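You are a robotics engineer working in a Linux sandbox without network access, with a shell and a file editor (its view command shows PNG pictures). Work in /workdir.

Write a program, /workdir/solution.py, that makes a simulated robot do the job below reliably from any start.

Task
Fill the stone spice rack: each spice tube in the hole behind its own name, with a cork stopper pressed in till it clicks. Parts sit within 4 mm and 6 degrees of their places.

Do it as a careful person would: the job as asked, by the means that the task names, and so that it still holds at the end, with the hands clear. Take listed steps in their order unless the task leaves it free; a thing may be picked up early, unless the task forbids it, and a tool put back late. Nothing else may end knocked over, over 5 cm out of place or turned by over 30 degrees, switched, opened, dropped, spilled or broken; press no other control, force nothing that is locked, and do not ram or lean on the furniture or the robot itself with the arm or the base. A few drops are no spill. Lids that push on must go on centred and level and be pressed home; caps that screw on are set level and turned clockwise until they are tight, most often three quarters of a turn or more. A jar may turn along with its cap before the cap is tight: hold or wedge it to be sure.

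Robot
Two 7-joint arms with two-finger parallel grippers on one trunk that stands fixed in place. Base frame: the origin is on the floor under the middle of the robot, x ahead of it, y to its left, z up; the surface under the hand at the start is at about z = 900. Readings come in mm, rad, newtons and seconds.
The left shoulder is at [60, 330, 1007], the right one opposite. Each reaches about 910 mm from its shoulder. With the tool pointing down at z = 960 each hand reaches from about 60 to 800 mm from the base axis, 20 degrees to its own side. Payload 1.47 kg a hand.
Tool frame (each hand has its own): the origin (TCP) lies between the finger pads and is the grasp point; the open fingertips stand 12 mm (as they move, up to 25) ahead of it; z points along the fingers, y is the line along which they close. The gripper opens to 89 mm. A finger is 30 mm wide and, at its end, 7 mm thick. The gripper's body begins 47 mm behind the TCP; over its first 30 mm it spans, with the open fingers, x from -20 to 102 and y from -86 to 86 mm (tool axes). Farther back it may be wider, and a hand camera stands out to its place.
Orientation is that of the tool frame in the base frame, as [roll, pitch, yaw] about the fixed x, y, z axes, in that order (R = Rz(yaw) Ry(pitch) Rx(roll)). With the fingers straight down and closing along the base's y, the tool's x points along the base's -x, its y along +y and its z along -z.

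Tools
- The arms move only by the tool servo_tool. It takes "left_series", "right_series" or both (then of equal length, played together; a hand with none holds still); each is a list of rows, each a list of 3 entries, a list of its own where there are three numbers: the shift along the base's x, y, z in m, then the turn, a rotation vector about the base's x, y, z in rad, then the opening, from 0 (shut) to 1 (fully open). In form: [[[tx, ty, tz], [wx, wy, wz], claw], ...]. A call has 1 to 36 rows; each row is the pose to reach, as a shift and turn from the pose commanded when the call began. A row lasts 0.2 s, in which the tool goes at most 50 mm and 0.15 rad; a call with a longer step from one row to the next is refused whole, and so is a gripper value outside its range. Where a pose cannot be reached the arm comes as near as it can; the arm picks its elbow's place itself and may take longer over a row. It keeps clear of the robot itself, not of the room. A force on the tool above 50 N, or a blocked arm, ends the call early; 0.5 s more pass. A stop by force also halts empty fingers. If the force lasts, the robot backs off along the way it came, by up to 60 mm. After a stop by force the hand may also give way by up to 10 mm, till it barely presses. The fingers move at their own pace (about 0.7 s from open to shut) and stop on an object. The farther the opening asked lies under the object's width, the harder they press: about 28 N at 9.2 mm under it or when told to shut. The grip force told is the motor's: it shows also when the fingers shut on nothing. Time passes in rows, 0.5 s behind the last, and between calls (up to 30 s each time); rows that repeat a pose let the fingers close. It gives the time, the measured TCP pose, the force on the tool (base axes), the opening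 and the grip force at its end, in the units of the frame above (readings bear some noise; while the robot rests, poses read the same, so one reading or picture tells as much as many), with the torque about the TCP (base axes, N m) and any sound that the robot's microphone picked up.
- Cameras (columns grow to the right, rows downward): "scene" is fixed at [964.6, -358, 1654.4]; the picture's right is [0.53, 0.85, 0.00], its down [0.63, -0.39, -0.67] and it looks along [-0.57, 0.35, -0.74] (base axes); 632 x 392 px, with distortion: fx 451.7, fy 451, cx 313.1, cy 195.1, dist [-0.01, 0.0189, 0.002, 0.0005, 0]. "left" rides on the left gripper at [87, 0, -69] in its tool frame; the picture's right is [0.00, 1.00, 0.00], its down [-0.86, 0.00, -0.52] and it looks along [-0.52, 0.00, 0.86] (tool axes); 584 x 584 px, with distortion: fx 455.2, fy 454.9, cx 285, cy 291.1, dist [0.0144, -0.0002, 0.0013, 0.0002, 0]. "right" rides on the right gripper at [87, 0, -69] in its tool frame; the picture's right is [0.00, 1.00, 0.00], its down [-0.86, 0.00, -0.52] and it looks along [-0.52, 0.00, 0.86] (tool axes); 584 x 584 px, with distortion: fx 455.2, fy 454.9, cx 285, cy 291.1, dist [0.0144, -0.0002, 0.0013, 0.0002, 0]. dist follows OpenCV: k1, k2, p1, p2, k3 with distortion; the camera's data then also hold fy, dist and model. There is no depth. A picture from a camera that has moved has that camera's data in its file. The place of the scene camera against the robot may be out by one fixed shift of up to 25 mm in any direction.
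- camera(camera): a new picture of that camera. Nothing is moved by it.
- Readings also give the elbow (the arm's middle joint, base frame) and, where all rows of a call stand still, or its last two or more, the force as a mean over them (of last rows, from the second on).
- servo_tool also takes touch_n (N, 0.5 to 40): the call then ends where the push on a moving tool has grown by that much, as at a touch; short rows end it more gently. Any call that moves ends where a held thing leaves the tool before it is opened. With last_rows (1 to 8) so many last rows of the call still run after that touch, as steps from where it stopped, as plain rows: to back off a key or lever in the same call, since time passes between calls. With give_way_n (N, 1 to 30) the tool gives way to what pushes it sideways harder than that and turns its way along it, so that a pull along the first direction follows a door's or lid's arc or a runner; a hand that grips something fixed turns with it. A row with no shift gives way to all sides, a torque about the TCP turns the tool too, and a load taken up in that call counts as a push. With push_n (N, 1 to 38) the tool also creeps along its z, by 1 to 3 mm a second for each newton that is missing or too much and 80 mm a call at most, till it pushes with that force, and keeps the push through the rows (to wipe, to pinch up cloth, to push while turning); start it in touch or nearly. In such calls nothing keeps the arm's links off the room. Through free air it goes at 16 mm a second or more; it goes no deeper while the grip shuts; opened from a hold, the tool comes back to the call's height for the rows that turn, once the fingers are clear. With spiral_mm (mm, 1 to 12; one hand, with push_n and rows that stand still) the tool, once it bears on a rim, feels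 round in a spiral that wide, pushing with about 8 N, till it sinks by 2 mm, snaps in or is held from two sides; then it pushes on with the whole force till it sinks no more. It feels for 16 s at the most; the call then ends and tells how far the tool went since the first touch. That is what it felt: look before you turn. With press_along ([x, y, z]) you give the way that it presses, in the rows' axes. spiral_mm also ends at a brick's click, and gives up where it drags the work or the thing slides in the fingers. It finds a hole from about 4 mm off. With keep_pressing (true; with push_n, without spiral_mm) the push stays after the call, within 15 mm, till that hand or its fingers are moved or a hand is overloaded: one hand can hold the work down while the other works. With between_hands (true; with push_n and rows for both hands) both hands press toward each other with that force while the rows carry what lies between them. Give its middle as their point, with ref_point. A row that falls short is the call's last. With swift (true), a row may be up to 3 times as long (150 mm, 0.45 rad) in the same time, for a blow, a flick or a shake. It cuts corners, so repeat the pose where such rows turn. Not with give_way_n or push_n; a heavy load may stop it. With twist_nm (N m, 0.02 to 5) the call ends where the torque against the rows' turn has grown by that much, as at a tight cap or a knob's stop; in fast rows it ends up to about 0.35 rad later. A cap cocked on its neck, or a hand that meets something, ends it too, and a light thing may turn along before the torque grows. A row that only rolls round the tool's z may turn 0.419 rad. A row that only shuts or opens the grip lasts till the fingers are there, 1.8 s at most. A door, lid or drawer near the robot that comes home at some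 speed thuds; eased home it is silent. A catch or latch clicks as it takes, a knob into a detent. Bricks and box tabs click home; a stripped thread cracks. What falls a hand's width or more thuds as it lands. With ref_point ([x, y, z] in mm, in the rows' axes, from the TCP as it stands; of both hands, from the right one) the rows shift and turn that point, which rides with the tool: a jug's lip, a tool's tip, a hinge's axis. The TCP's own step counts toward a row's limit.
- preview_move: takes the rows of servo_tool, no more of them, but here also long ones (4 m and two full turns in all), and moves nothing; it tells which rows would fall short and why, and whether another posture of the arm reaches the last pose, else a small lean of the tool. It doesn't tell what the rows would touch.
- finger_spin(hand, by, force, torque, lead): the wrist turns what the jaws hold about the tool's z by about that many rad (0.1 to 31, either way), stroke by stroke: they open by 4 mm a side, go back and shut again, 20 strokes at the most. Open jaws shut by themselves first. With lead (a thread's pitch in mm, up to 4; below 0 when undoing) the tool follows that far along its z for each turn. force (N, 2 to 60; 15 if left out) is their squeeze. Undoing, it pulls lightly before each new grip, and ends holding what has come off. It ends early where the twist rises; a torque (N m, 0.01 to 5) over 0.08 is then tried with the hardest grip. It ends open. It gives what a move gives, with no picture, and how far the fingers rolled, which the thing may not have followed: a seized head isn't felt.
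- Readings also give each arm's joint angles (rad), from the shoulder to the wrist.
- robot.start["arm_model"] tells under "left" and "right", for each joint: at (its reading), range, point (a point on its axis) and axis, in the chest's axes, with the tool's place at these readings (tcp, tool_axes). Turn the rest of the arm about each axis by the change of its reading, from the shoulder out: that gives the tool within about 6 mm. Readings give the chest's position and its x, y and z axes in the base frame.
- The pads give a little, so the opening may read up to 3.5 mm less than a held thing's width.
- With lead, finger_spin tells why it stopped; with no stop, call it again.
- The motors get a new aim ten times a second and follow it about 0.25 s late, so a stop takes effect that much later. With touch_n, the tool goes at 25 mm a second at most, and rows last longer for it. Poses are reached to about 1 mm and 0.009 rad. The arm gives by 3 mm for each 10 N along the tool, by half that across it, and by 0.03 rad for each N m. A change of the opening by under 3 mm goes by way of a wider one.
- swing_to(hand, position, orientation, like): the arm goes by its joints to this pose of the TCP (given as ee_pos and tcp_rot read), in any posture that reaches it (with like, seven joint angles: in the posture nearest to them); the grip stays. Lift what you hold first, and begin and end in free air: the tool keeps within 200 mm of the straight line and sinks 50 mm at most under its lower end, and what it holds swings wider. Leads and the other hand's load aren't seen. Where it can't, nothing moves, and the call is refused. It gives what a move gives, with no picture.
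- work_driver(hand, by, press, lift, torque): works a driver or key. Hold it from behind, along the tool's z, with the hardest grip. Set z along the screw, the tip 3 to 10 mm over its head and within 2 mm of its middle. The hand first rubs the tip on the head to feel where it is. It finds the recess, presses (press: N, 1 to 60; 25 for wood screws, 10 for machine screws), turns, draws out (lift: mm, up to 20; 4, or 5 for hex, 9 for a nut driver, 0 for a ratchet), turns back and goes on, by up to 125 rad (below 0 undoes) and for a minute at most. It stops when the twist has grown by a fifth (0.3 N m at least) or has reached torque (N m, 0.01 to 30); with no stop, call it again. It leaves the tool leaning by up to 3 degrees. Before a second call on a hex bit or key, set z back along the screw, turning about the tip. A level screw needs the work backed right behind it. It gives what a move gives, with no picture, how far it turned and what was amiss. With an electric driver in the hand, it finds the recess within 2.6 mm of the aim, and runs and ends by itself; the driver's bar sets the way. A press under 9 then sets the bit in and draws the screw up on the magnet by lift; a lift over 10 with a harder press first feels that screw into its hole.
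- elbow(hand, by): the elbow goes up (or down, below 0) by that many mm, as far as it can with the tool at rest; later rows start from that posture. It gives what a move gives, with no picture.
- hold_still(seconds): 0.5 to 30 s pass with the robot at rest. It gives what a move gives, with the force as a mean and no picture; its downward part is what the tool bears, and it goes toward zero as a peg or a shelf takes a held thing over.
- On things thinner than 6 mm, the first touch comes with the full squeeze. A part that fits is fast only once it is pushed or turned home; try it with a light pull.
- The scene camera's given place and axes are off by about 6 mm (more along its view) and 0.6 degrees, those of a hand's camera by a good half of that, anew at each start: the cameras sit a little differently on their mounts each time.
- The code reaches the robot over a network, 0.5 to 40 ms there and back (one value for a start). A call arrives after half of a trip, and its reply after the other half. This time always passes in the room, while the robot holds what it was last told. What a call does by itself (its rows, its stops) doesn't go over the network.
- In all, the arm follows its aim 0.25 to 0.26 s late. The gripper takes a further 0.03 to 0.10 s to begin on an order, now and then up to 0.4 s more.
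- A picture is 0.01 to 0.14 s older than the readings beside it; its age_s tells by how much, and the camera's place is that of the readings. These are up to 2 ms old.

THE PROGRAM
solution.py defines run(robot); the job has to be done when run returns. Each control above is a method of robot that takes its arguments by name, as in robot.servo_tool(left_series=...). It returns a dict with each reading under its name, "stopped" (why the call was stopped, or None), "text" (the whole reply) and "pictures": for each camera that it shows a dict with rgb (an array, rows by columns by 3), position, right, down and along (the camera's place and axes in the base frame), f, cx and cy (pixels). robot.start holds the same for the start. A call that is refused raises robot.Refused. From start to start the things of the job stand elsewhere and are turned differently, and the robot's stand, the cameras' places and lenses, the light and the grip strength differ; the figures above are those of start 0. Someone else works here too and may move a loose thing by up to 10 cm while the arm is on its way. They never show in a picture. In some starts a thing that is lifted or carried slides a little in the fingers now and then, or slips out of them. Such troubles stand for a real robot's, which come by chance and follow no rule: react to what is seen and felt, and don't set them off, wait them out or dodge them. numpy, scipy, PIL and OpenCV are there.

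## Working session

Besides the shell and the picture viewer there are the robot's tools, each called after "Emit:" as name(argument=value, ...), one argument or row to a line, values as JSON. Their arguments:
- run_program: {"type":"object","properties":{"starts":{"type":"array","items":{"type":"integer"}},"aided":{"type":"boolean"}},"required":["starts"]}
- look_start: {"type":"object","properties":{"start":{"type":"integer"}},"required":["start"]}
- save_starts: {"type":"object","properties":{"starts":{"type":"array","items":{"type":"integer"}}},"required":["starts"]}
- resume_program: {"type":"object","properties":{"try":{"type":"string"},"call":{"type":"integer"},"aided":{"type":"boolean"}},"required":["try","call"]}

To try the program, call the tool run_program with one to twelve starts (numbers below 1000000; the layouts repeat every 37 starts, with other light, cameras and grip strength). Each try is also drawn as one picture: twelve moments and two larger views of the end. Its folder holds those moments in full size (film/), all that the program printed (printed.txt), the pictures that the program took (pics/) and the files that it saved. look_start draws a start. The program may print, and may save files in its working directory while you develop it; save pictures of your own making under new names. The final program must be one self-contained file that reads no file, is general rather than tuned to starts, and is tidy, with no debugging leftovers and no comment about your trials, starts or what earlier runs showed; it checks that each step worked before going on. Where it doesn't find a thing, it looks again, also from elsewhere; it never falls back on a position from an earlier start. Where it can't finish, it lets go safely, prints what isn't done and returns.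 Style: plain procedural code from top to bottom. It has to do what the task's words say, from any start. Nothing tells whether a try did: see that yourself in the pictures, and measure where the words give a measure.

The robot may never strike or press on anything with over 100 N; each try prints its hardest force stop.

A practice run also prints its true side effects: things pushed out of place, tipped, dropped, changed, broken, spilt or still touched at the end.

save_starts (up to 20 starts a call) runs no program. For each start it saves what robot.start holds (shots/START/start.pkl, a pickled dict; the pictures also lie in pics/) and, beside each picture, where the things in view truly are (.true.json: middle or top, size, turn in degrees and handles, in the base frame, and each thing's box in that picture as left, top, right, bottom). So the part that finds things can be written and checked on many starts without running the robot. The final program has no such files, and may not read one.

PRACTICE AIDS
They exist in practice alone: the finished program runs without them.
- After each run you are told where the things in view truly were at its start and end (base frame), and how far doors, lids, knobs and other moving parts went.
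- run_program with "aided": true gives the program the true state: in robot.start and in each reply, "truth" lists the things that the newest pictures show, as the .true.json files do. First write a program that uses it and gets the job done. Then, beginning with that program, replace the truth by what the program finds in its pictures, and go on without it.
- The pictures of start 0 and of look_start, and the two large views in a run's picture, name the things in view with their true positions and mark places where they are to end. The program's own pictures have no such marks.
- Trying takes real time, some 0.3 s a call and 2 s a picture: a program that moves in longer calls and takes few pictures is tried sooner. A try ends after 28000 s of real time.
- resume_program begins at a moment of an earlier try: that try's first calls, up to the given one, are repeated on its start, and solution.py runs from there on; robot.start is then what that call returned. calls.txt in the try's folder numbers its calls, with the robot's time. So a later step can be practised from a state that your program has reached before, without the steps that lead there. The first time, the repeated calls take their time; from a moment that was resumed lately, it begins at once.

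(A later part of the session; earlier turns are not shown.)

```bash
cd /workdir && cat src/60_handling.py
```

```text
# ---------------------------------------------------------------- handling the parts


def refit(view, thing, slack):
    """The foot of a thing that the view shows within this distance of its known place, or None."""
    radius, _, top, _ = thing["part"]["band"]
    grid = level_grid(thing["foot"], slack + radius + 6, 0.8, thing["foot"][2] + top)
    score = ring_map([view], grid, radius) * (np.linalg.norm((grid - thing["foot"])[..., :2], axis=-1) < slack)
    starts = [thing["foot"]] + [place - top * UP for place in peaks(score, grid, 0.2, 3, 2)]
    foot, share = max((fit_standing([view], thing["part"]["band"], start) for start in starts), key=lambda fit: fit[1])
    log("refit", thing.get("name"), foot - thing["foot"], round(share, 2))
    clear = share > (0.45 if thing["part"] is TUBE else 0.55)
    return foot if clear and np.linalg.norm(foot - thing["foot"]) < slack else None


def is_that_tube(job, view, tube):
    """Whether the label and the spice in view may be those of this tube."""
    names = [other["name"] for other in standing(job, TUBE)]
    costs = name_costs(view, tube["foot"], [other["foot"] for other in standing(job, TUBE) if other is not tube], names)
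    log("is_that_tube", costs[names.index(tube["name"])] - costs.min())
    return costs[names.index(tube["name"])] < costs.min() + 9


def close_on(job, hand, thing, place, axes, askew=False):
    """Goes down to this pose and shuts the fingers on the part, which is wider if it is taken askew."""
    part = thing["part"]
    reach(job, hand, way_up(hand, place, axes, hand_pose(job, hand)[0][2])[-2::-1], axes, step=5, touch_n=4)
    set_gap(job, hand, 0)
    if not -4 < finger_gap(job, hand) - 2 * part["radius"] < (9 if askew else 2):
        set_gap(job, hand, max(part["open"], finger_gap(job, hand) + 6))
        lose(job, thing, "the fingers did not close on the part")


def take(job, hand, thing, tilt, heading):
    """Grips a standing part from above and lifts it."""
    part, axes = thing["part"], tool_axes(heading, tilt)
    grip = axes @ foot_in_tool(part, tilt)
    job["gap"][hand], job["trying"] = part["open"], (thing["foot"], heading)
    travel(job, hand, thing["foot"] - grip, axes)
    for above in (55,) if part is TUBE else (150, 55):
        reach(job, hand, way_up(hand, thing["foot"] - grip + above * UP, axes, hand_pose(job, hand)[0][2])[::-1],
              axes, touch_n=4)
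        view = look(job, hand)
        if above > 100:
            note_corks(job, view, thing["foot"], 130)
        foot = refit(view, thing, 6 if part is TUBE else 12)
        if foot is None or (part is TUBE and not is_that_tube(job, view, thing)):
            lose(job, thing, "a part is no longer where it was")
        thing["foot"] = foot
        log_truth(job, thing.get("name", "cork"), foot)
    close_on(job, hand, thing, foot - grip, axes)
    note_hold(job, hand, thing, look(job, hand))
    rise(job, hand)


def foot_to(job, hand, foot, heading):
    """The TCP's place and axes that have the held part upright with its foot here."""
    axes = tool_axes(heading, held_tilt(job, hand))
    return foot - axes @ job["held"][hand]["foot"], axes


def come_down(job, hand, foot, heading):
    place, axes = foot_to(job, hand, foot, heading)
    path = way_up(hand, place, axes, safe_height(job, hand))[::-1]
    travel(job, hand, path[0], axes)
    reach(job, hand, path, axes, touch_n=4)


def hover_over_hole(job, hand, hole):
    """Brings the held part just over its hole, looking at the rack and at the part on the way; gives the heading."""
    part = job["held"][hand]["part"]
    for _ in range(5):
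        seat, tilt = hole_place(job["rack"], hole, part["seat"]), held_tilt(job, hand)
        heading = putting_heading(job, hand, seat, obstacles(job, in_hole(job, TUBE, hole)))
        if heading is None:
            raise Setback("the hand can't get to the hole with this grip")
        job["trying"] = (seat, heading)
        aim = on_body(job["rack"], 0.7 * HOLES[hole] - (0, 15), RACK_TOP) - 25 * flat(heading)
        view = look_at(job, hand, aim, safe_height(job, hand), heading)
        see_held(job, hand, view)
        if check_rack(job, view) is None:
            find_rack(job, hand)
        if np.linalg.norm(hole_place(job["rack"], hole, seat[2]) - seat) > 5 or abs(held_tilt(job, hand) - tilt) > 0.06:
            continue
        come_down(job, hand, hole_place(job["rack"], hole, mouth_height(part) + 18), heading)
        view = look(job, hand)
        see_held(job, hand, view)
        if check_rack(job, view, trust=3.0) is not None or not shows_rack(job, view):
            log_truth(job, "rack", job["rack"])
            return heading
    raise Setback("the rack could not be made out from close by")


def mouth_height(part):
    """The height of the opening that a part goes into."""
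    return RACK_TOP if part is TUBE else HOLE_FLOOR + TUBE["height"]


def foot_height(job, hand):
    return held_pose(job, hand)[0][2]


def lower(job, hand, z, force):
    """Lowers the held part straight down until its foot is at this height or it meets this force; tells if it did."""
    way = z - foot_height(job, hand)
    shifts = np.linspace(0, way, min(int(abs(way) / 2.5), 35) + 2)[1:, None] * UP
    reply = play(job, hand, shifts, 0 * shifts, touch_n=force)
    check_hold(job, hand)
    log("lower", round(foot_height(job, hand), 1))
    return bool(reply["stopped"])


def feel_for_opening(job, hand):
    stay(job, hand, push_n=8, spiral_mm=5, press_along=[0, 0, -1])
    check_hold(job, hand)
    log("spiral", round(foot_height(job, hand), 1))


def insert(job, hand, hole, heading):
    """Puts the held part into its opening, feeling for it if need be. Tells whether it went home."""
    part = job["held"][hand]["part"]
    mouth = mouth_height(part)
    reach(job, hand, *foot_to(job, hand, hole_place(job["rack"], hole, mouth + 6) + DEV_MISS(), heading), settle=2, touch_n=4)
    job["clicked"] = False
    lower(job, hand, part["seat"] - 6, 3)
    if foot_height(job, hand) > mouth - 8 and not job["clicked"]:
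        feel_for_opening(job, hand)
    for force in part["pushes"]:
        high = foot_height(job, hand) - part["seat"]
        if high < mouth - 8 - part["seat"] and (high > 2.5 if part is TUBE else force == 7 or not job["clicked"]):
            lower(job, hand, part["seat"] - min(force, 14), force)
    high = foot_height(job, hand) - part["seat"]
    return -9 < high < 8 if part is TUBE else job["clicked"]


def let_go(job, hand, foot, hole):
    held = job["held"][hand]
    set_gap(job, hand, max(held["part"]["loose"], finger_gap(job, hand) + 5))
    job["held"][hand] = None
    held["thing"].update(foot=foot, hole=hole)
    rise(job, hand)


def is_seated(job, hand, thing):
    """Whether a look from beside the row shows the part upright in its place."""
    aside = 75 * flat(job["rack"][2] + np.pi / 2)
    aside *= np.sign(aside @ (SHOULDERS[hand] - thing["foot"]) + 1e-9)
    for side in (1, -1, 1):
        view = look_at(job, hand, thing["foot"] + side * aside, FREE_HEIGHT, attitude(hand_pose(job, hand)[1])[0])
        moved = check_rack(job, view) is None
        foot, share = fit_standing([view], thing["part"]["band"], thing["foot"])
        log("is_seated", foot - thing["foot"], round(share, 2))
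        if share > 0.6 and np.linalg.norm(foot - thing["foot"]) < 2.4:
            return True
        if moved:
            find_rack(job, hand)
    return False


def seat(job, hand, hole):
    """Seats the held tube in this hole, or presses the held cork into the tube there."""
    thing = job["held"][hand]["thing"]
    for _ in range(3):
        if insert(job, hand, hole, hover_over_hole(job, hand, hole)):
            let_go(job, hand, hole_place(job["rack"], hole, thing["part"]["seat"]), hole)
            if not is_seated(job, hand, thing):
                lose(job, thing, "a part does not sit where it was put")
            return
        job["balked"].append(job["trying"])
        rise(job, hand)
    set_down(job, hand, free_spots(job))
    if thing["part"] is CORK and not is_seated(job, hand, in_hole(job, TUBE, hole)):
        lose(job, in_hole(job, TUBE, hole), "a tube is not in its hole")
    lose(job, thing, "a part would not go in")


def set_down(job, hand, spots):
    """Puts the held part on the table at the first of the spots that the hand can get to."""
    for spot in spots:
        heading = putting_heading(job, hand, spot, obstacles(job))
        if heading is None:
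            continue
        job["trying"] = (spot, heading)
        come_down(job, hand, spot + 45 * UP, heading)
        if "skin" in job["held"][hand]:
            see_held(job, hand, look(job, hand))
        reach(job, hand, *foot_to(job, hand, spot + 14 * UP, heading), step=5, touch_n=4)
        if lower(job, hand, TABLE - 25, 3) and foot_height(job, hand) < TABLE + 8:
            let_go(job, hand, at_height(held_pose(job, hand)[0], TABLE), None)
            return
        rise(job, hand)
    raise Setback("there is no place to put the part down")


def turn_up(job, thing, foot, axis, plan):
    """Takes a fallen part, turns it toward upright and puts it down. Tells whether it was turned all the way."""
    part, (hand, heading, tilt, turn) = thing["part"], plan
    along = part["grip"] if turn else part["height"] / 2
    middle, axes = foot + along * axis, tool_axes(heading, tilt)
    grip, lean, up = low_grip(middle[2] - TABLE, tilt), np.arccos(axis[2]) - abs(turn), UP @ tool_axes(0, tilt + turn)
    thing["foot"], job["gap"][hand], job["trying"] = middle, part["open"] + 10, (middle, heading)
    travel(job, hand, middle - axes @ grip, axes)
    close_on(job, hand, thing, middle - axes @ grip, axes, askew=not turn)
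    depths = [(along - end) * np.cos(lean) + radius * np.sin(lean)
              for radius, *ends, _ in pieces(thing) for end in ends]
    fingertips = ((grip - hand_points(2 * part["radius"])) @ up).max() + 1
    job["held"][hand] = {"thing": thing, "part": part, "foot": grip - max(*depths, fingertips) * up, "axis": up}
    spots = free_spots(job)
    if not turn:
        spots.sort(key=lambda spot: turning_cost(job, hand, at_height(spot, middle[2]), axis @ axes))
    set_down(job, hand, spots)
    return lean < 0.1


def recover(job, thing):
    """Searches for a part that is missing and stands it up if it has fallen; a tube may have dropped into its hole."""
    part, name = thing["part"], thing.get("name")
    if part is TUBE:
        hole = job["names"].index(name)
        thing.update(foot=hole_place(job["rack"], hole, HOLE_FLOOR), hole=hole)
        if is_seated(job, hand_for(thing["foot"]), thing):
            job["things"].append(thing)
            return
    last_place = job["lost"]["foot"] if job["lost"] else at_height(job["rack"], TABLE)
    thing.update(foot=job["lying"].pop(name, [last_place])[0], hole=None)
    for _ in range(5):
        pose = find_fallen(job, thing, thing["foot"])
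        if pose is None:
            return
        foot, axis = pose
        if axis[2] > 0.9:
            job["things"].append({**thing, "foot": foot})
            return
        plans = turning_plans(job, part, foot, axis) or shifting_plans(job, part, foot, axis)
        if not plans:
            job["lying"][name] = [foot + along * axis for along in np.arange(7, part["height"], 13)]
            return
        if turn_up(job, thing, foot, axis, cheapest(plans)) and part is TUBE:
            job["things"].append(thing)
            find_tubes(job)
            return
```

```bash
cd /workdir && cat src/70_job.py
```

```text
# ---------------------------------------------------------------- the job


def take_stock(job):
    """Empties the hands, finds the rack and the parts, and stands up any that have fallen."""
    hand = job["working"] or "left"
    find_rack(job, other_hand(hand) if job["held"][hand] else hand)
    for hand in ("right", "left"):
        if not job["mount"][hand].any():
            calibrate(job, hand)
        if job["held"][hand]:
            set_down(job, hand, free_spots(job))
    if empty_holes(job):
        find_tubes(job)
    if not job["lost"]:
        find_corks(job)
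    for thing in missing(job):
        recover(job, thing)
    job["lost"] = None


def next_plan(job):
    """The plan for the next part and the hole it is meant for: the tubes come first, then the corks."""
    thing = in_the_way(job)
    if thing:
        return plan_aside(job, thing), None
    for part in (TUBE, CORK):
        holes = [hole for hole in range(7) if fitting(job, part, hole)]
        if holes:
            hole = next_hole(job, part, holes)
            return plan_step(job, fitting(job, part, hole), hole), hole
    raise Setback("a part is missing")


def do_next(job):
    (tilt, heading, thing, hand, spot), hole = next_plan(job)
    take(job, hand, thing, tilt, heading)
    if spot is None:
        seat(job, hand, hole)
    else:
        set_down(job, hand, [spot] + free_spots(job))


def note_setback(job, trouble):
    """Reports a setback; the way in which the hand last came at something is avoided from now on."""
    print("Setback:", trouble)
    log("SETBACK", trouble)
    job["balked"] += [job["trying"]] if job["trying"] else []
    job["trying"] = None


def withdraw(job, hand):
    """Puts down what the hand still holds and takes it clear of everything."""
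    for _ in range(3):
        try:
            if job["held"][hand]:
                set_down(job, hand, free_spots(job))
            park(job, hand)
            return
        except (Setback, job["robot"].Refused) as trouble:
            note_setback(job, trouble)


def left_to_do(job):
    if not job["names"]:
        return ["the rack was not found"]
    return [f"the {name} tube is not " + ("corked" if in_hole(job, TUBE, hole) else "in the rack")
            for hole, name in enumerate(job["names"]) if not in_hole(job, CORK, hole)]


def run(robot):
    job = {"robot": robot, "now": dict(robot.start), "working": None, "clicked": False,
           "gap": dict.fromkeys(SHOULDERS, FULL_GAP), "held": dict.fromkeys(SHOULDERS),
           "mount": dict.fromkeys(SHOULDERS, np.zeros(6)), "rack": None, "names": None, "things": [], "lost": None,
           "lying": {}, "sockets": [], "pots": [], "plants": [], "extent": np.zeros((0, 2)), "trying": None,
           "balked": []}
    note_plants(job, make_view(robot.start["pictures"]["scene"]))
    for hand in ("right", "left"):
        unfold(job, hand)
    sure, most, setbacks = False, 0, 0
    for _ in range(MOST_STEPS):
        if not left_to_do(job) or setbacks >= MOST_SETBACKS:
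            break
        try:
            if not sure:
                take_stock(job)
            sure = True
            do_next(job)
            job["trying"] = None
        except (Setback, robot.Refused) as trouble:
            note_setback(job, trouble)
            sure, setbacks = False, setbacks + 1
        if len(racked(job)) > most:
            most, setbacks = len(racked(job)), 0
    for hand in SHOULDERS:
        withdraw(job, hand)
    print("Not done: " + "; ".join(left_to_do(job)) if left_to_do(job) else "The rack is filled and corked.")
```

```bash
cd /workdir && cat src/50_planning.py
```

```text
# ---------------------------------------------------------------- choosing how to hold the hand


def box_points(low, high, spacing):
    """Points on the faces of a box."""
    lines = [np.linspace(a, b, int((b - a) / spacing) + 2) for a, b in zip(low, high)]
    points = np.array(list(itertools.product(*lines)))
    return points[((points == low) | (points == high)).any(1)]


def hand_points(gap):
    finger = np.vstack([box_points(low, high, 7) for low, high in finger_boxes(gap)])
    return np.vstack([finger, finger * [1, -1, 1]] + [box_points(low, high, 14) for low, high in HAND_BOXES])


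def obstacles(job, *left_out):
    """What stands on the table as upright cylinders: x, y, radius, top."""
    things = [thing for thing in standing(job) if all(thing is not other for other in left_out)]
    posts = [(*thing["foot"][:2], thing["part"]["radius"], thing["foot"][2] + thing["part"]["height"])
             for thing in things]
    posts += [(*on_body(job["rack"], (x, y), 0)[:2], radius, RACK_TOP) for x, y, radius in RACK_DISCS]
    posts += [(*place[:2], 17, TABLE + 30) for place in lying_places(job)]
    return np.array(posts + [(*socket[:2], 50, CARRIER_TOP) for socket in job["sockets"]])


def clearance(points, place, headings, posts):
    """For each heading, the least distance to the posts of points that are given relative to a place at heading 0."""
    heights, spokes = points[:, 2] + place[2], points[:, 0] + 1j * points[:, 1]
    least = np.full(len(headings), 50.0)
    for x, y, radius, top in posts:
        offset = complex(x - place[0], y - place[1])
        near = (heights < top + 15) & (np.abs(np.abs(spokes) - abs(offset)) < radius + 15)
        if near.any():
            aside = np.abs(spokes[near] - offset * np.exp(-1j * headings)[:, None]) - radius
            least = np.minimum(least, np.maximum(aside, heights[near] - top).min(1))
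    return least


def foot_in_tool(part, tilt):
    """Where the foot of an upright part lies in the tool frame when it is gripped at this tilt."""
    return np.array([-part["grip"] * np.sin(tilt), 0, part["ahead"] + part["grip"] * np.cos(tilt)])


def heading_costs(job, hand, foot, grip, tilt, points, posts):
    """How awkward each heading is for a hand that has a part's foot here (grip: that foot in the tool frame)."""
    axes = Rotation.from_rotvec(HEADINGS[:, None] * UP).as_matrix() @ tool_axes(0, tilt)
    places, pointing = foot - axes @ grip, axes[:, :, 2]
    span = np.maximum(stretch(hand, places, pointing), stretch(hand, places + 45 * UP, pointing))
    wrists = places - WRIST_BEHIND * pointing
    twist = np.abs(wrap(HEADINGS - bearing(hand, wrists.T)))
    outward = np.abs(wrists[:, 1]) - max(abs(SHOULDERS[hand][1]) + 70, abs(foot[1]) + 40)
    folded = 330 - np.linalg.norm((wrists - SHOULDERS[hand]) * [1, 1, 0.7], axis=1)
    cost = ((np.maximum(span - 585, 0) / 40) ** 2 + (twist / 1.5) ** 2 * (0.5 + 2 * np.sin(tilt) ** 2)
            + (np.maximum(outward, 0) / 30) ** 2 + (np.maximum(folded, 0) / 50) ** 2)
    parked = PARKING[other_hand(hand)]
    cost += (np.maximum(240 - np.linalg.norm((places - parked)[:, :2], axis=1), 0) / 40) ** 2
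    for place, heading in job["balked"]:
        cost += 3 * (np.linalg.norm(place - foot) < 20) * np.exp(-((HEADINGS - heading) / 0.25) ** 2)
    able = (span < ARM_SPAN) & (twist < 2.3) & (outward < 80)
    if able.any():
        points = (points - grip) @ tool_axes(0, tilt).T
        room = clearance(points, foot, HEADINGS[able], posts)
        cost[able] += np.where(room > 1.5, 4 * np.maximum(1 - room / 9, 0) ** 2, np.inf)
        for margin, softness in ((5, 4), (POT_HANDLE, 25)):
            room = clearance(points, foot, HEADINGS[able], bulky_things(job, margin))
            cost[able] += (np.clip(12 - room, 0, 6 * softness) / softness) ** 2
    return np.where(able, cost, np.inf)


def grip_costs(job, hand, part, foot, gap, posts):
    """The cost of each tilt (rows) and heading (columns) for a grip on a part that stands here."""
    points = hand_points(gap)
    return np.array([heading_costs(job, hand, foot, foot_in_tool(part, tilt), tilt, points, posts) for tilt in TILTS])


def best_carry(take, put):
    """Cost, tilt and taking heading of the best way between two grips; the tilt stays the same on the way."""
    total = take.min(1) + put.min(1) + ((TILTS - np.radians(27)) / np.radians(20)) ** 2
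    return total.min(), TILTS[total.argmin()], HEADINGS[take[total.argmin()].argmin()]


def taking_costs(job, hand, thing):
    return grip_costs(job, hand, thing["part"], thing["foot"], thing["part"]["open"], obstacles(job, thing))


def seating_costs(job, hand, part, hole):
    posts = obstacles(job, in_hole(job, TUBE, hole))
    return grip_costs(job, hand, part, hole_place(job["rack"], hole, part["seat"]), part["loose"], posts)


def fitting(job, part, hole):
    """The loose parts of this kind that may go to this hole now."""
    if in_hole(job, part, hole) or (part is CORK and not in_hole(job, TUBE, hole)):
        return []
    return [thing for thing in loose(job, part) if part is CORK or thing["name"] == job["names"][hole]]


def as_if_seated(job, seats):
    """The job as it will stand once these seats (kind of part and hole) are taken."""
    more = [{"part": part, "hole": hole, "foot": hole_place(job["rack"], hole, part["seat"])} for part, hole in seats]
    return {**job, "things": job["things"] + more}


def as_if_gone(job, things):
    return {**job, "things": [thing for thing in job["things"] if all(thing is not gone for gone in things)]}


def next_hole(job, part, holes):
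    """The one of these holes to fill next: the row is filled from the end that leaves the hands the most room."""
    totals = []
    for sequence in (holes, holes[::-1]):
        total = 0
        for k, hole in enumerate(sequence):
            later = as_if_seated(job, [(part, before) for before in sequence[:k]])
            total += min(20, *(best_carry(0 * TILTS[:, None], seating_costs(later, hand, part, hole))[0]
                               + 4 * ((hand == "left") != (part is TUBE)) for hand in SHOULDERS))
        totals.append((total, sequence[0]))
    log("next_hole", totals)
    return min(totals)[1]


def when_done(job):
    return as_if_seated(job, [(part, hole) for part in (TUBE, CORK) for hole in range(7)
                              if not in_hole(job, part, hole)])


def awkwardness(job, thing):
    return min(taking_costs(job, hand, thing).min() for hand in SHOULDERS)


def in_the_way(job):
    """A cork that the filled rack would hem in, or the tube beside a cork that is hemmed in already, or None."""
    for cork in loose(job, CORK):
        gaps = [np.linalg.norm(hole_place(job["rack"], hole, TABLE) - cork["foot"]) for hole in range(7)]
        later = awkwardness(when_done(job), cork) if min(gaps) < 130 else 0
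        if later > 6:
            now = awkwardness(job, cork)
            log("in_the_way", cork["foot"], now, later)
            if now < later - 2:
                return cork
            uncorked = [tube for tube in racked(job) if not in_hole(job, CORK, tube["hole"])]
            if np.isinf(now) and uncorked and np.isfinite(awkwardness(as_if_gone(job, uncorked), cork)):
                return min(uncorked, key=lambda tube: gaps[tube["hole"]])
    return None


def depth_inside(job, places):
    """How far these places lie inside the part of the table on which the things of the job have been seen."""
    job["extent"] = cv2.convexHull(np.float32(np.vstack([job["extent"], obstacles(job)[:, :2]])))[:, 0]
    return np.array([cv2.pointPolygonTest(job["extent"], (x, y), True) for x, y, _ in places])


def free_spots(job, *left_out):
    """Places on the table, among the things on it and well clear of them; those between the hands come first."""
    posts = np.vstack([obstacles(job, *left_out)] + bulky_things(job, POT_HANDLE))
    grid = level_grid((560, 0), 400, 10, TABLE).reshape(-1, 3)
    inside = depth_inside(job, grid)
    room = (np.linalg.norm(grid[:, None, :2] - posts[:, :2], axis=2) - posts[:, 2]).min(1)
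    farthest = np.max([np.linalg.norm(grid - shoulder, axis=1) for shoulder in SHOULDERS.values()], 0)
    worth = np.minimum(room, 75) + 0.6 * np.minimum(inside, 45) - 0.2 * farthest
    return peaks(np.where((room > 30) & (inside > 0), worth, -np.inf), grid, -1e3, 60, 6)


def cheapest(plans):
    """The best of these plans, each of which begins with its cost, without that cost."""
    best = min(plans, key=lambda plan: plan[0], default=[np.inf])
    log("plan", [x.get("name", "cork") if isinstance(x, dict) else np.round(x, 2) if isinstance(x, float) else x for x in best])
    if np.isinf(best[0]):
        raise Setback("no hand can get there")
    return best[1:]


def plan_step(job, things, hole):
    """How to get one of the things on toward the hole: tilt, heading, thing, hand and a spot on the table or None.

    The way leads over a spot on the table where the hand that takes the thing can't seat it well with that grip.
    """
    part = things[0]["part"]
    seating = {hand: seating_costs(job, hand, part, hole) for hand in SHOULDERS}
    taking = [(thing, hand, taking_costs(job, hand, thing)) for thing in things for hand in SHOULDERS]
    plans = [(*best_carry(take + (hand != job["working"]), seating[hand]), thing, hand, None)
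             for thing, hand, take in taking]
    if min(plan[0] for plan in plans) > 6:
        thing, hand, take = min(taking, key=lambda option: option[2].min())
        for spot in free_spots(job, thing):
            there = {side: grip_costs(job, side, part, spot, part["open"], obstacles(job, thing)) for side in SHOULDERS}
            onward = min(best_carry(there[side], seating[side])[0] for side in SHOULDERS)
            cost, tilt, heading = best_carry(take, there[hand])
            plans.append((cost + onward + 4, tilt, heading, thing, hand, spot))
    return cheapest(plans)


def plan_aside(job, thing):
    """Like plan_step, to a spot on the table where the thing stays easy to take."""
    part, posts, plans = thing["part"], obstacles(when_done(job), thing), []
    for hand in SHOULDERS:
        take = taking_costs(job, hand, thing)
        plans += [(*best_carry(take, grip_costs(job, hand, part, spot, part["open"], posts)), thing, hand, spot)
                  for spot in free_spots(job, thing)]
    return cheapest(plans)


def low_grip(height, tilt):
    """Where in the tool frame a point at this height over the table lies when the fingertips just clear the table."""
    room, slant = height - 2, abs(np.sin(tilt)) + 1e-6
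    overlap = max((room - 15 * slant) / np.cos(tilt), 3)
    aside = np.clip(15 - (room - overlap * np.cos(tilt)) / slant, 0, 15)
    return np.array([-np.sign(tilt) * aside, 0, 25 - overlap])


def low_grips(job, part, middle):
    """For each hand and tilt, the cost of each heading for a grip on a fallen part at this point."""
    points, posts = hand_points(part["open"] + 10), obstacles(job)
    return [(hand, tilt, heading_costs(job, hand, middle, low_grip(middle[2] - TABLE, tilt), tilt, points, posts))
            for hand, tilt in itertools.product(SHOULDERS, np.radians(np.arange(-24, 58, 3)))]


def cost_at(costs, heading):
    return costs[np.abs(HEADINGS - heading).argmin()] if abs(heading) < HEADINGS[-1] else np.inf


def turning_plans(job, part, foot, axis):
    """The ways to grip a fallen part so that a change of tilt turns it up: cost, hand, heading, tilt and that change.

    One that is upside down gets a quarter turn.
    """
    lean, plans = np.arccos(np.clip(axis[2], -1, 1)), []
    for (hand, tilt, costs), sense in itertools.product(low_grips(job, part, foot + part["grip"] * axis), (1, -1)):
        heading = np.arctan2(sense * axis[1], sense * axis[0]) if lean < 3 else HEADINGS[costs.argmin()]
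        turn = sense * (lean if lean < 3 else 1.4)
        cost = cost_at(costs, heading)
        if part["tilts"][0] < tilt + turn < part["tilts"][1] and cost < 8:
            plans.append((cost + abs(tilt - 0.3) + abs(tilt + turn - 0.3), hand, heading, tilt, turn))
    return plans


def shifting_plans(job, part, foot, axis):
    """Like turning_plans, for a grip in the middle by which the part is only laid elsewhere."""
    plans = []
    for hand, tilt, costs in low_grips(job, part, foot + part["height"] / 2 * axis):
        ways = [(np.arctan2(sense * axis[1], sense * axis[0]), 0) for sense in (1, -1)]
        ways += [(HEADINGS[costs.argmin()], 10)] * (part is CORK)
        plans += [(cost_at(costs, heading) + abs(tilt - 0.3) + askew, hand, heading, tilt, 0.0)
                  for heading, askew in ways if cost_at(costs, heading) < 8]
    return plans


def turning_cost(job, hand, middle, axis):
    """How hard the held part will be to turn up once it is laid down here; its axis is given in the tool frame."""
    heading = putting_heading(job, hand, at_height(middle, TABLE), obstacles(job))
    if heading is None:
        return np.inf
    part, axis = job["held"][hand]["part"], tool_axes(heading, held_tilt(job, hand)) @ axis
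    foot = middle - part["height"] / 2 * axis
    return min((plan[0] for plan in turning_plans(job, part, foot, axis)), default=np.inf)


def held_tilt(job, hand, otherwise=LOOK_TILT):
    """The tilt at which the held part is upright; for an empty hand, the other tilt given."""
    held = job["held"][hand]
    return np.arctan2(held["axis"][0], -held["axis"][2]) if held else otherwise


def putting_heading(job, hand, foot, posts):
    """The best heading to bring the held part's foot down here with a clear way in, or None."""
    held, tilt = job["held"][hand], held_tilt(job, hand)
    points = hand_points(held["part"]["loose"])
    costs = heading_costs(job, hand, foot, held["foot"], tilt, points, posts)
    ring = held["part"]["radius"] * flat_ring(16)
    for k in np.argsort(costs)[:np.isfinite(costs).sum()]:
        axes = tool_axes(HEADINGS[k], tilt)
        body = np.vstack([points @ axes.T, axes @ held["foot"] + ring])
        path = way_up(hand, foot - axes @ held["foot"] + 45 * UP, axes, safe_height(job, hand))
        if all(clearance(body, place, np.zeros(1), posts)[0] > 1.5 for place in path):
            log("putting", round(costs[k], 1), np.degrees([tilt, HEADINGS[k]]))
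            return HEADINGS[k]
    return None
```

```bash
cd /workdir && cat src/40_seeing.py
```

```text
# ---------------------------------------------------------------- finding the things


def standing(job, part=None):
    """The tubes and corks whose place is known, other than those in a hand."""
    held = [id(grip["thing"]) for grip in job["held"].values() if grip]
    return [thing for thing in job["things"] if id(thing) not in held and part in (None, thing["part"])]


def loose(job, part):
    return [thing for thing in standing(job, part) if thing["hole"] is None]


def in_hole(job, part, hole):
    return next((thing for thing in standing(job, part) if thing["hole"] == hole), None)


def forget(job, thing):
    job["things"] = [other for other in job["things"] if other is not thing]


def lose(job, thing, reason):
    """Raises a setback after which this part is searched for, beginning at its last place."""
    forget(job, thing)
    job["lost"] = thing
    raise Setback(reason)


def missing(job):
    """The tubes, and one of the corks, whose place is not known."""
    known = [thing.get("name") for thing in job["things"]]
    tubes = [{"part": TUBE, "name": name} for name in job["names"] if name not in known]
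    return tubes + [{"part": CORK}] * (known.count(None) < 7)


def lying_places(job):
    """Points along the fallen parts that had to be left lying for now."""
    return [place for places in job["lying"].values() for place in places]


def set_rack(job, pose):
    job["rack"] = pose
    for thing in standing(job):
        if thing["hole"] is not None:
            thing["foot"] = hole_place(pose, thing["hole"], thing["part"]["seat"])


def look(job, hand):
    picture = job["robot"].camera(camera=hand)["pictures"][hand]
    log_picture(job, hand, picture)
    return make_view(picture, job["mount"][hand], finger_gap(job, hand))


def look_at(job, hand, point, height, heading=None, tilt=LOOK_TILT):
    """A picture with this point in its middle, as far as the arm reaches; height is that of the TCP."""
    axes = tool_axes(bearing(hand, point) if heading is None else heading, held_tilt(job, hand, tilt))
    camera, sight = axes @ CAMERA_AT, axes @ CAMERA_AXES[:, 2]
    travel(job, hand, point - camera + sight * (height + camera[2] - point[2]) / sight[2], axes)
    stay(job, hand)
    return look(job, hand)


def without(view, job, things, rack=False):
    """The view with these things, what the hands hold and, if asked, the rack marked as hidden."""
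    view = {**view, "free": view["free"].copy()}
    rods = [(thing["part"], thing["foot"], UP) for thing in things]
    rods += [(held["part"], *held_pose(job, hand)) for hand, held in job["held"].items() if held]
    for part, foot, axis in rods:
        ring = (part["radius"] + 1) * flat_ring(12)
        blank_out(view, np.vstack([foot + ring, foot + ring + part["height"] * axis]))
    if rack:
        corners = RACK_HALF * [(1, 1), (1, -1), (-1, 1), (-1, -1)]
        blank_out(view, np.vstack([on_body(job["rack"], corners, z) for z in (TABLE, RACK_TOP)]))
    return view


def racked(job):
    return [thing for thing in standing(job) if thing["hole"] is not None]


def empty_holes(job):
    return [hole for hole in range(7) if not in_hole(job, TUBE, hole)]


def labels_agree(view, pose, names):
    """Whether the labels in view fit their names better than those of their neighbours."""
    colours = label_colours(view, pose)
    shown = [k for k in range(7) if colours[k] is not None]
    misfit = [np.mean([min(colour_gap(colours[k], LABELS[names[k + shift]]), 1.0) if 0 <= k + shift < 7 else 0.5
                       for k in shown] or [0]) for shift in (0, -2, -1, 1, 2)]
    return np.argmin(misfit) == 0


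def check_rack(job, view, trust=0.0):
    """Refines the rack's pose if the view shows the rack where it was; gives the edge marks, or None."""
    view = without(view, job, standing(job, TUBE))
    pose, marks, share = fit_rack(view, job["rack"], empty_holes(job), trust)
    log("check_rack", pose - job["rack"], round(share, 2), 0 if marks is None else len(marks[0]))
    if share < 0.65 or not labels_agree(view, pose, job["names"]):
        return None
    set_rack(job, pose)
    return marks


def shows_rack(job, view):
    """Whether enough of the rack's edges lie in the view to tell if it has moved."""
    points = on_body(job["rack"], rack_outline(empty_holes(job))[0], RACK_TOP)
    return (sample(without(view, job, standing(job, TUBE)), "free", points) > 0.99).sum() > 40


def settle_rack(job, view, rough):
    """Fixes the rack's pose near a rough one, which may be out by whole holes; reads its labels the first time."""
    best = (0, None, None)
    for slip in (0, 1, -1, 2, -2):
        pose = rough + PITCH * slip * flat(rough[2])
        tubes = [{**thing, "foot": hole_place(pose, thing["hole"], thing["part"]["seat"])} for thing in racked(job)]
        clear = without(view, job, tubes)
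        pose, marks, share = fit_rack(clear, pose, empty_holes(job))
        names = job["names"] or (overhang(clear, pose) < 0.15 and read_labels([clear], pose))
        log("find_rack", slip, pose, round(share, 2), bool(names), marks and len(marks[0]), overhang(clear, pose))
        if share > 0.65 and len(marks[0]) > best[0] and names and labels_agree(clear, pose, names):
            best = (len(marks[0]), pose, names)
    if best[2]:
        job["names"] = best[2]
        set_rack(job, best[1])
        log_truth(job, "rack", best[1])
    return bool(best[2])


def find_rack(job, hand):
    """Looks for the rack from high up, from several places if need be."""
    middle = job["rack"][:2] if job["names"] else np.array([600, 0])
    for shift in ((0, 0), (0, 130), (0, -130), (130, 0), (-100, 0), (0, 260), (0, -260)):
        aim = at_height(middle + shift, RACK_TOP)
        for _ in range(2):
            hand = hand if job["held"][hand] and abs(aim[1]) < 250 else hand_for(aim, hand)
            view = look_at(job, hand, aim, SURVEY_HEIGHT)
            rough = search_rack(without(view, job, []), aim, 200, job["names"])
            if settle_rack(job, view, rough):
                return
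            aim = at_height(rough, RACK_TOP) - 60 * flat(bearing(hand, rough))
    raise Setback("the rack is not to be seen")


def calibrate(job, hand):
    """Pictures the rack in several attitudes, to learn how the camera sits on its mount and to reread the labels."""
    stations = [(0, 130, 0.0, 31), (0, 0, 0.8, 35), (90, 0, 0.3, 43), (-90, 0, -0.2, 22), (0, 0, -0.8, 35),
                (30, 40, -0.4, 45)]
    sightings = []
    for along, higher, turn, tilt in stations * 4:
        before = job["rack"]
        point = on_body(before, (along, 0), RACK_TOP)
        view = look_at(job, hand, point, FREE_HEIGHT + higher, bearing(hand, point) + turn, np.radians(tilt))
        marks = check_rack(job, view)
        if marks is not None:
            sightings.append((view, marks))
        else:
            find_rack(job, hand)
        if np.linalg.norm((job["rack"] - before) * [1, 1, 150]) > 14:
            sightings = []
        if len(sightings) >= len(stations):
            mount, pose, misfit = solve_mount(sightings, job["rack"])
            log("mount", hand, mount[:3], np.degrees(mount[3:]), round(misfit, 2))
            if misfit < 0.7:
                job["mount"][hand] = mount
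                job["names"] = read_labels([remount(view, mount) for view, _ in sightings], pose) or job["names"]
                log("names", job["names"])
                set_rack(job, pose)
                log_truth(job, "rack", pose)
                return
            sightings.pop(0)
    raise Setback(f"the {hand} camera could not be checked against the rack")


def wood_colour(view):
    rgb = view["rgb"][::4, ::4][view["free"][::4, ::4] > 0.99]
    warm = (np.abs(tint(rgb)) > 0.2) & (np.abs(np.angle(tint(rgb)) - 0.4) < 0.4)
    return np.median(rgb[warm] if warm.sum() > 200 else rgb, 0)


def name_costs(view, foot, others, names):
    """For each name, how badly it fits the label and the spice of the tube that stands here among the others."""
    points = skin(TUBE, view["at"], foot, UP)
    rays, spokes = unit(view["at"] - points), (points - foot) * [1, 1, 0]
    shown = sample(view, "free", points) > 0.99
    for other in others:
        for z in other[2] + np.linspace(0, TUBE["height"], 12):
            crossing = points + rays * ((z - points[:, 2]) / rays[:, 2])[:, None]
            shown &= (z < points[:, 2]) | (np.linalg.norm((crossing - other)[:, :2], axis=1) > TUBE["radius"] + 2)
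    label = shown & ((rays * spokes).sum(1) > 1.4) & (np.abs(points[:, 2] - foot[2] - 63) < 17) \
        & (np.linalg.norm(spokes, axis=1) > 13)
    spice = shown & (np.linalg.norm(spokes, axis=1) < 10)
    costs = np.zeros(len(names))
    for k, (patch, percentile, spread) in enumerate([(label, 50, (0.11, 0.06, 0.25)), (spice, 70, (0.16, 0.1, 0.2))]):
        if patch.sum() > 20 + 40 * k:
            seen = np.percentile(sample(view, "rgb", points[patch]), percentile, axis=0)
            wanted = np.array([LOOKS[name][k] for name in names], float)
            hue = tint(seen) - tint(wanted)
            shade = np.log((seen.max() + 1) / wood_colour(view).max() * max(WOOD) / wanted.max(1))
            costs += 4 * np.log1p(((np.c_[hue.real, hue.imag, shade] / spread) ** 2).sum(1) / 4)
    return costs


def name_tubes(job, views, feet, names):
    """A name for each of these tubes, and how much worse the next best choice of names would fit."""
    costs = np.zeros((len(feet), len(names)))
    for row, foot in zip(costs, feet):
        for view in views:
            if fit_standing([view], TUBE["band"], foot, (1.5,))[1] > 0.35:
                row += name_costs(view, foot, [other for other in feet if other is not foot], names)
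        for tube in loose(job, TUBE):
            row[names.index(tube["name"])] -= 10 * (np.linalg.norm(tube["foot"] - foot) < 3)
    rows, best = linear_sum_assignment(costs)
    rivals = [costs + 1e3 * np.outer(rows == row, np.arange(len(names)) == best[row]) for row in rows]
    margin = min(rival[linear_sum_assignment(rival)].sum() for rival in rivals) - costs[rows, best].sum()
    return [names[k] for k in best], margin


def floor_under(views, foot):
    """The height at which the tube here stands: in the pale carrier, or on the table."""
    ring, pale, in_view = at_height(foot, CARRIER_TOP) + 19 * flat_ring(36), 0, 0
    for view in views:
        rgb, free, wood = sample(view, "rgb", ring), sample(view, "free", ring), wood_colour(view)
        pale += free @ ((np.abs(tint(rgb)) < 0.5 * np.abs(tint(wood))) & (rgb.min(1) > 1.1 * wood[2]))
        in_view += free.sum()
    return HOLE_FLOOR if pale > 0.22 * in_view else TABLE


def spot_tubes(views, middle, span):
    """The feet of upright tubes that at least two of the views agree on, the clearest first."""
    found = []
    grid = level_grid(middle, span, 1.25, HOLE_FLOOR + TUBE["band"][2] - 4)
    for top in peaks(ring_map(views, grid, TUBE["band"][0]), grid, 0.25, 24, 24):
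        foot, _ = fit_standing(views, TUBE["band"], at_height(top, HOLE_FLOOR - 4), (4.0, 2.5), rise=4.0)
        foot, share = fit_standing(views, TUBE["band"], at_height(foot, floor_under(views, foot)), (3.0, 2.0, 1.5))
        shares = sorted(fit_standing([view], TUBE["band"], foot, (1.5,))[1] for view in views)
        log("spot_tube", foot, round(share, 2), np.round(shares, 2)) if shares[-2] > 0.3 else 0
        if share > 0.5 and shares[-2] > 0.4 and all(np.linalg.norm(foot - other) > 22 for _, other in found):
            found.append((share, foot.round(1)))
    return [foot for _, foot in sorted(found, key=lambda pair: -pair[0])]


def find_tubes(job):
    """Finds the upright tubes that are not in the rack yet, and looks until it can tell them apart."""
    names = [name for name in job["names"] if all(thing.get("name") != name for thing in racked(job))]
    expected = [tube["foot"] for tube in loose(job, TUBE)]
    if len(expected) < len(names) and job["lost"] and job["lost"]["part"] is TUBE:
        expected.append(job["lost"]["foot"])
    views, feet, found, margin = [], [], [], 0
    for shift in ((0, 30), (-60, -70), (70, -40), (-80, 40), (40, -150), (130, 40), (-120, -120), (0, -280)):
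        unseen = [place for place in expected if all(np.linalg.norm((place - foot)[:2]) > 22 for foot in feet)]
        middle = np.mean(unseen or feet or [(550, 250, 0)], 0)
        aim = at_height(middle[:2] + shift, TABLE)
        view = look_at(job, hand_for(aim, "left"), aim, SURVEY_HEIGHT - 50)
        views.append(without(view, job, racked(job), rack=True))
        fresh = spot_tubes(views[-3:], middle, 280) if len(views) > 1 else []
        fresh = [foot for foot in fresh if off_rack(job["rack"], foot) > TUBE["radius"] - 2]
        feet = (fresh + [foot for foot in feet if all(np.linalg.norm(foot - new) > 22 for new in fresh)])[:len(names)]
        if feet:
            found, margin = name_tubes(job, views, feet, names)
        log("find_tubes", len(feet), len(names), margin)
        if len(feet) == len(names) and margin > 12:
            break
    if feet and margin < 3:
        raise Setback("the tubes can't be told apart")
    job["things"] = racked(job) + loose(job, CORK)
    for name, foot in zip(found, feet):
        job["things"].append({"part": TUBE, "name": name, "foot": foot, "hole": None})
        log_truth(job, name + " tube", foot)
    job["sockets"] += [foot for foot in feet
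                       if foot[2] > TABLE + 4 and all(np.linalg.norm(foot - known) > 8 for known in job["sockets"])]


def woody(view, points):
    """The share of these points, of those in view, that show the warm colours of wood and cork."""
    colour, free = tint(sample(view, "rgb", points)), sample(view, "free", points)
    return (free * (np.abs(colour) > 0.13) * (np.abs(np.angle(colour) - 0.4) < 0.55)).sum() / (free.sum() + 1e-6)


def looks_like_cork(view, foot):
    """Whether the view shows a dark brown top here, with the table round it."""
    top = foot + CORK["height"] * UP + 8 * flat_ring(12)
    shade = np.median(sample(view, "rgb", top)[:, 0]) / wood_colour(view)[0]
    log("looks_like_cork", foot, round(shade, 2), woody(view, top), woody(view, foot + 30 * flat_ring(24)))
    return 0.3 < shade < 0.8 and woody(view, top) > 0.7 and woody(view, foot + 30 * flat_ring(24)) > 0.5


def spot_corks(job, view, middle, span):
    """The feet of the corks that stand on the table round this point."""
    view = without(view, job, standing(job, TUBE) + racked(job), rack=True)
    grid = level_grid(middle, span, 1.25, TABLE + CORK["band"][2])
    fits = [fit_standing([view], CORK["band"], at_height(top, TABLE))
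            for top in peaks(ring_map([view], grid, CORK["radius"]), grid, 0.45, 26, 14)]
    return [foot for foot, share in fits if share > 0.4 and looks_like_cork(view, foot) and in_the_open(job, foot)]


def note_corks(job, view, middle, span):
    """Brings the list of corks up to date with what this view shows."""
    feet = spot_corks(job, view, middle, span)
    clear = without(view, job, standing(job, TUBE) + racked(job), rack=True)
    for cork in loose(job, CORK):
        rim = cork["foot"] + CORK["height"] * UP + CORK["radius"] * flat_ring(12)
        if any(np.linalg.norm(foot - cork["foot"]) < 25 for foot in feet):
            cork["foot"] = feet.pop(int(np.argmin([np.linalg.norm(foot - cork["foot"]) for foot in feet])))
        elif np.abs(rim - middle)[:, :2].max() < span and sample(clear, "free", rim).min() > 0.99:
            forget(job, cork)
    job["things"] += [{"part": CORK, "foot": foot, "hole": None} for foot in feet
                      if all(np.linalg.norm((foot - place)[:2]) > 20 for place in lying_places(job))]


def note_pots(job, views):
    """Notes big round things, so that the hands keep away from them."""
    grid = level_grid((700, -200), 520, 2.5, TABLE)
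    clear = [without(view, job, standing(job), rack=True) for view in views]
    for middle in peaks(ring_map(clear, grid, POT_RADIUS), grid, 0.28, 2 * POT_RADIUS, 3):
        others = np.array([thing["foot"] for thing in standing(job)] + job["pots"] + [at_height(job["rack"], TABLE)])
        if np.linalg.norm(others - middle, axis=1).min() > POT_RADIUS and middle[0] > others[:, 0].min():
            job["pots"].append(middle)
            log("pot", middle)


def note_plants(job, view):
    """Notes tall green things, so that the hands keep away from them."""
    colour = tint(view["rgb"])
    green = np.uint8((np.abs(colour) > 0.25) & (np.abs(np.angle(colour) - 1.6) < 0.5))
    _, _, blobs, middles = cv2.connectedComponentsWithStats(cv2.morphologyEx(green, cv2.MORPH_CLOSE, np.ones((7, 7))))
    for blob, middle in zip(blobs[1:], middles[1:]):
        if blob[cv2.CC_STAT_AREA] > 900:
            job["plants"].append(at_height(onto_plane(view, middle, PLANT_TOP - 80)[0], TABLE))
            log("plant", job["plants"][-1])


def bulky_things(job, margin):
    """The pots and plants as upright cylinders: x, y, radius with this margin, top."""
    return ([(*pot[:2], POT_RADIUS + margin, POT_TOP) for pot in job["pots"]]
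            + [(*plant[:2], PLANT_RADIUS + margin, PLANT_TOP) for plant in job["plants"]])


def in_the_open(job, place):
    """Whether this place lies outside the pots and well away from the plants."""
    return (all(np.linalg.norm(place - pot) > POT_RADIUS for pot in job["pots"])
            and all(np.linalg.norm(place - plant) > PLANT_RADIUS + 50 for plant in job["plants"]))


def find_corks(job):
    """Looks over the table until it has found a cork for each tube that lacks one."""
    wanted = sum(not in_hole(job, CORK, hole) for hole in range(7))
    views = []
    for spot in ((600, -290), (470, -270), (600, -60), (700, -330), (480, -430), (480, -60), (560, 170)):
        views.append(look_at(job, hand_for(spot), at_height(spot, TABLE), SURVEY_HEIGHT))
        note_corks(job, views[-1], at_height(spot, TABLE), 340)
        if len(views) > 1 and len(loose(job, CORK)) >= wanted:
            break
    note_pots(job, views)
    log_truth(job, "cork", [cork["foot"] for cork in loose(job, CORK)])


def held_pose(job, hand):
    """Foot and axis of what the hand holds."""
    place, axes = hand_pose(job, hand)
    return place + axes @ job["held"][hand]["foot"], axes @ job["held"][hand]["axis"]


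def skin(part, eye, foot, axis):
    """Points on the opaque surfaces of a part that show from the eye."""
    radius, low, high, _ = part["band"]
    near = unit(np.cross(np.cross(axis, eye - foot + 1e-3), axis))
    spokes = flat_ring(72) @ np.array([near, np.cross(axis, near), axis])
    facing = spokes[spokes @ (eye - foot) > radius + 2]
    wall = (foot + radius * facing + np.arange(low, high, 1.5)[:, None, None] * axis).reshape(-1, 3)
    top = np.vstack([foot + part["top"] * axis + r * spokes[::int(14 / r)] for r in np.arange(1, radius - 1, 1.0)])
    opening = top + (eye - top) * (max(high - part["top"], 0) / ((eye - top) @ axis))[:, None]
    return np.vstack([wall, top[np.linalg.norm(np.cross(opening - foot, axis), axis=1) < radius]])


def detail(view):
    """The view with a layer that has its fine pattern alone, free of light and shade."""
    pattern = cv2.GaussianBlur(view["log"], (0, 0), 1.0) - cv2.GaussianBlur(view["log"], (0, 0), 3.0)
    return {**view, "detail": np.tanh(pattern / 0.04)}


def note_hold(job, hand, thing, view):
    """Records how a part that has just been gripped lies in the hand, and what it looks like there."""
    part, (place, axes) = thing["part"], hand_pose(job, hand)
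    foot, _ = fit_standing([view], part["band"], thing["foot"], (1.0, 0.5))
    log("note_hold", (foot - thing["foot"]) @ axes, (foot - place) @ axes)
    points = skin(part, view["at"], foot, UP)
    job["held"][hand] = {"thing": thing, "part": part,
                         "foot": (foot - place) @ axes * [1, 0, 1], "axis": unit(UP @ axes * [1, 0, 1]),
                         "gripped": (place, axes, foot, UP), "camera": {key: view[key] for key in ("at", "axes")},
                         "skin": points, "pattern": sample(detail(view), "detail", points)}


def see_held(job, hand, view):
    """Finds how far the part has slid and turned in the fingers, by its pattern and outline as they were at first."""
    held = job["held"][hand]
    part, (place, axes, foot, axis), view = held["part"], held["gripped"], {**detail(view), **held["camera"]}
    middle, ways = foot + axis * part["height"] / 2, np.array([np.cross(axis, axes[:, 1]), axes[:, 1], -axis])
    outline, across = band_outline(view["at"], foot, axis, *part["band"])

    def moved(points, slides):
        turns = Rotation.from_rotvec(slides[:, 3:] * ways[1]).as_matrix().transpose(0, 2, 1)
        return (points - middle) @ turns + (middle + slides[:, :3] @ ways)[:, None]

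    def likeness(slides, every):
        seen = sample(view, "detail", moved(held["skin"][::every], slides)).reshape(len(slides), -1)
        return (unit(seen) @ unit(held["pattern"][::every].ravel())
                + outline_score(view, moved(outline[::2], slides), across[::2])
                - np.abs(slides) @ [0.04, 0.02, 0.003, 40 / part["height"]])

    steps = np.array([1.0, 0.5, 1.5, 0.02])
    slides = np.array(list(itertools.product(range(-3, 4), [0], range(-2, 16), range(-9, 10)))) * steps
    slides = slides[np.argsort(likeness(slides, 5))[-6:]]
    for scale in (0.5, 0.5, 0.25):
        slides = (slides[:, None] + scale * steps * list(itertools.product((0, -1, 1), repeat=4))).reshape(-1, 4)
        slides = slides[np.argsort(likeness(slides, 2))[-3:]]
    best, unmoved = likeness(np.array([slides[-1], np.zeros(4)]), 1)
    slid = best > unmoved + (0.12 if best > 0.95 else 0.3)
    if best > 0.6:
        ends = (moved(np.array([foot, foot + axis]), slides[-1:] * slid)[0] - place) @ axes
        held["foot"], held["axis"] = ends[0] * [1, 0, 1], unit((ends[1] - ends[0]) * [1, 0, 1])
    log("see_held", slides[-1][:3], round(np.degrees(slides[-1][3]), 1), round(best, 2), round(unmoved, 2), "SLID" if slid else "")
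    log_held(job, hand)
```

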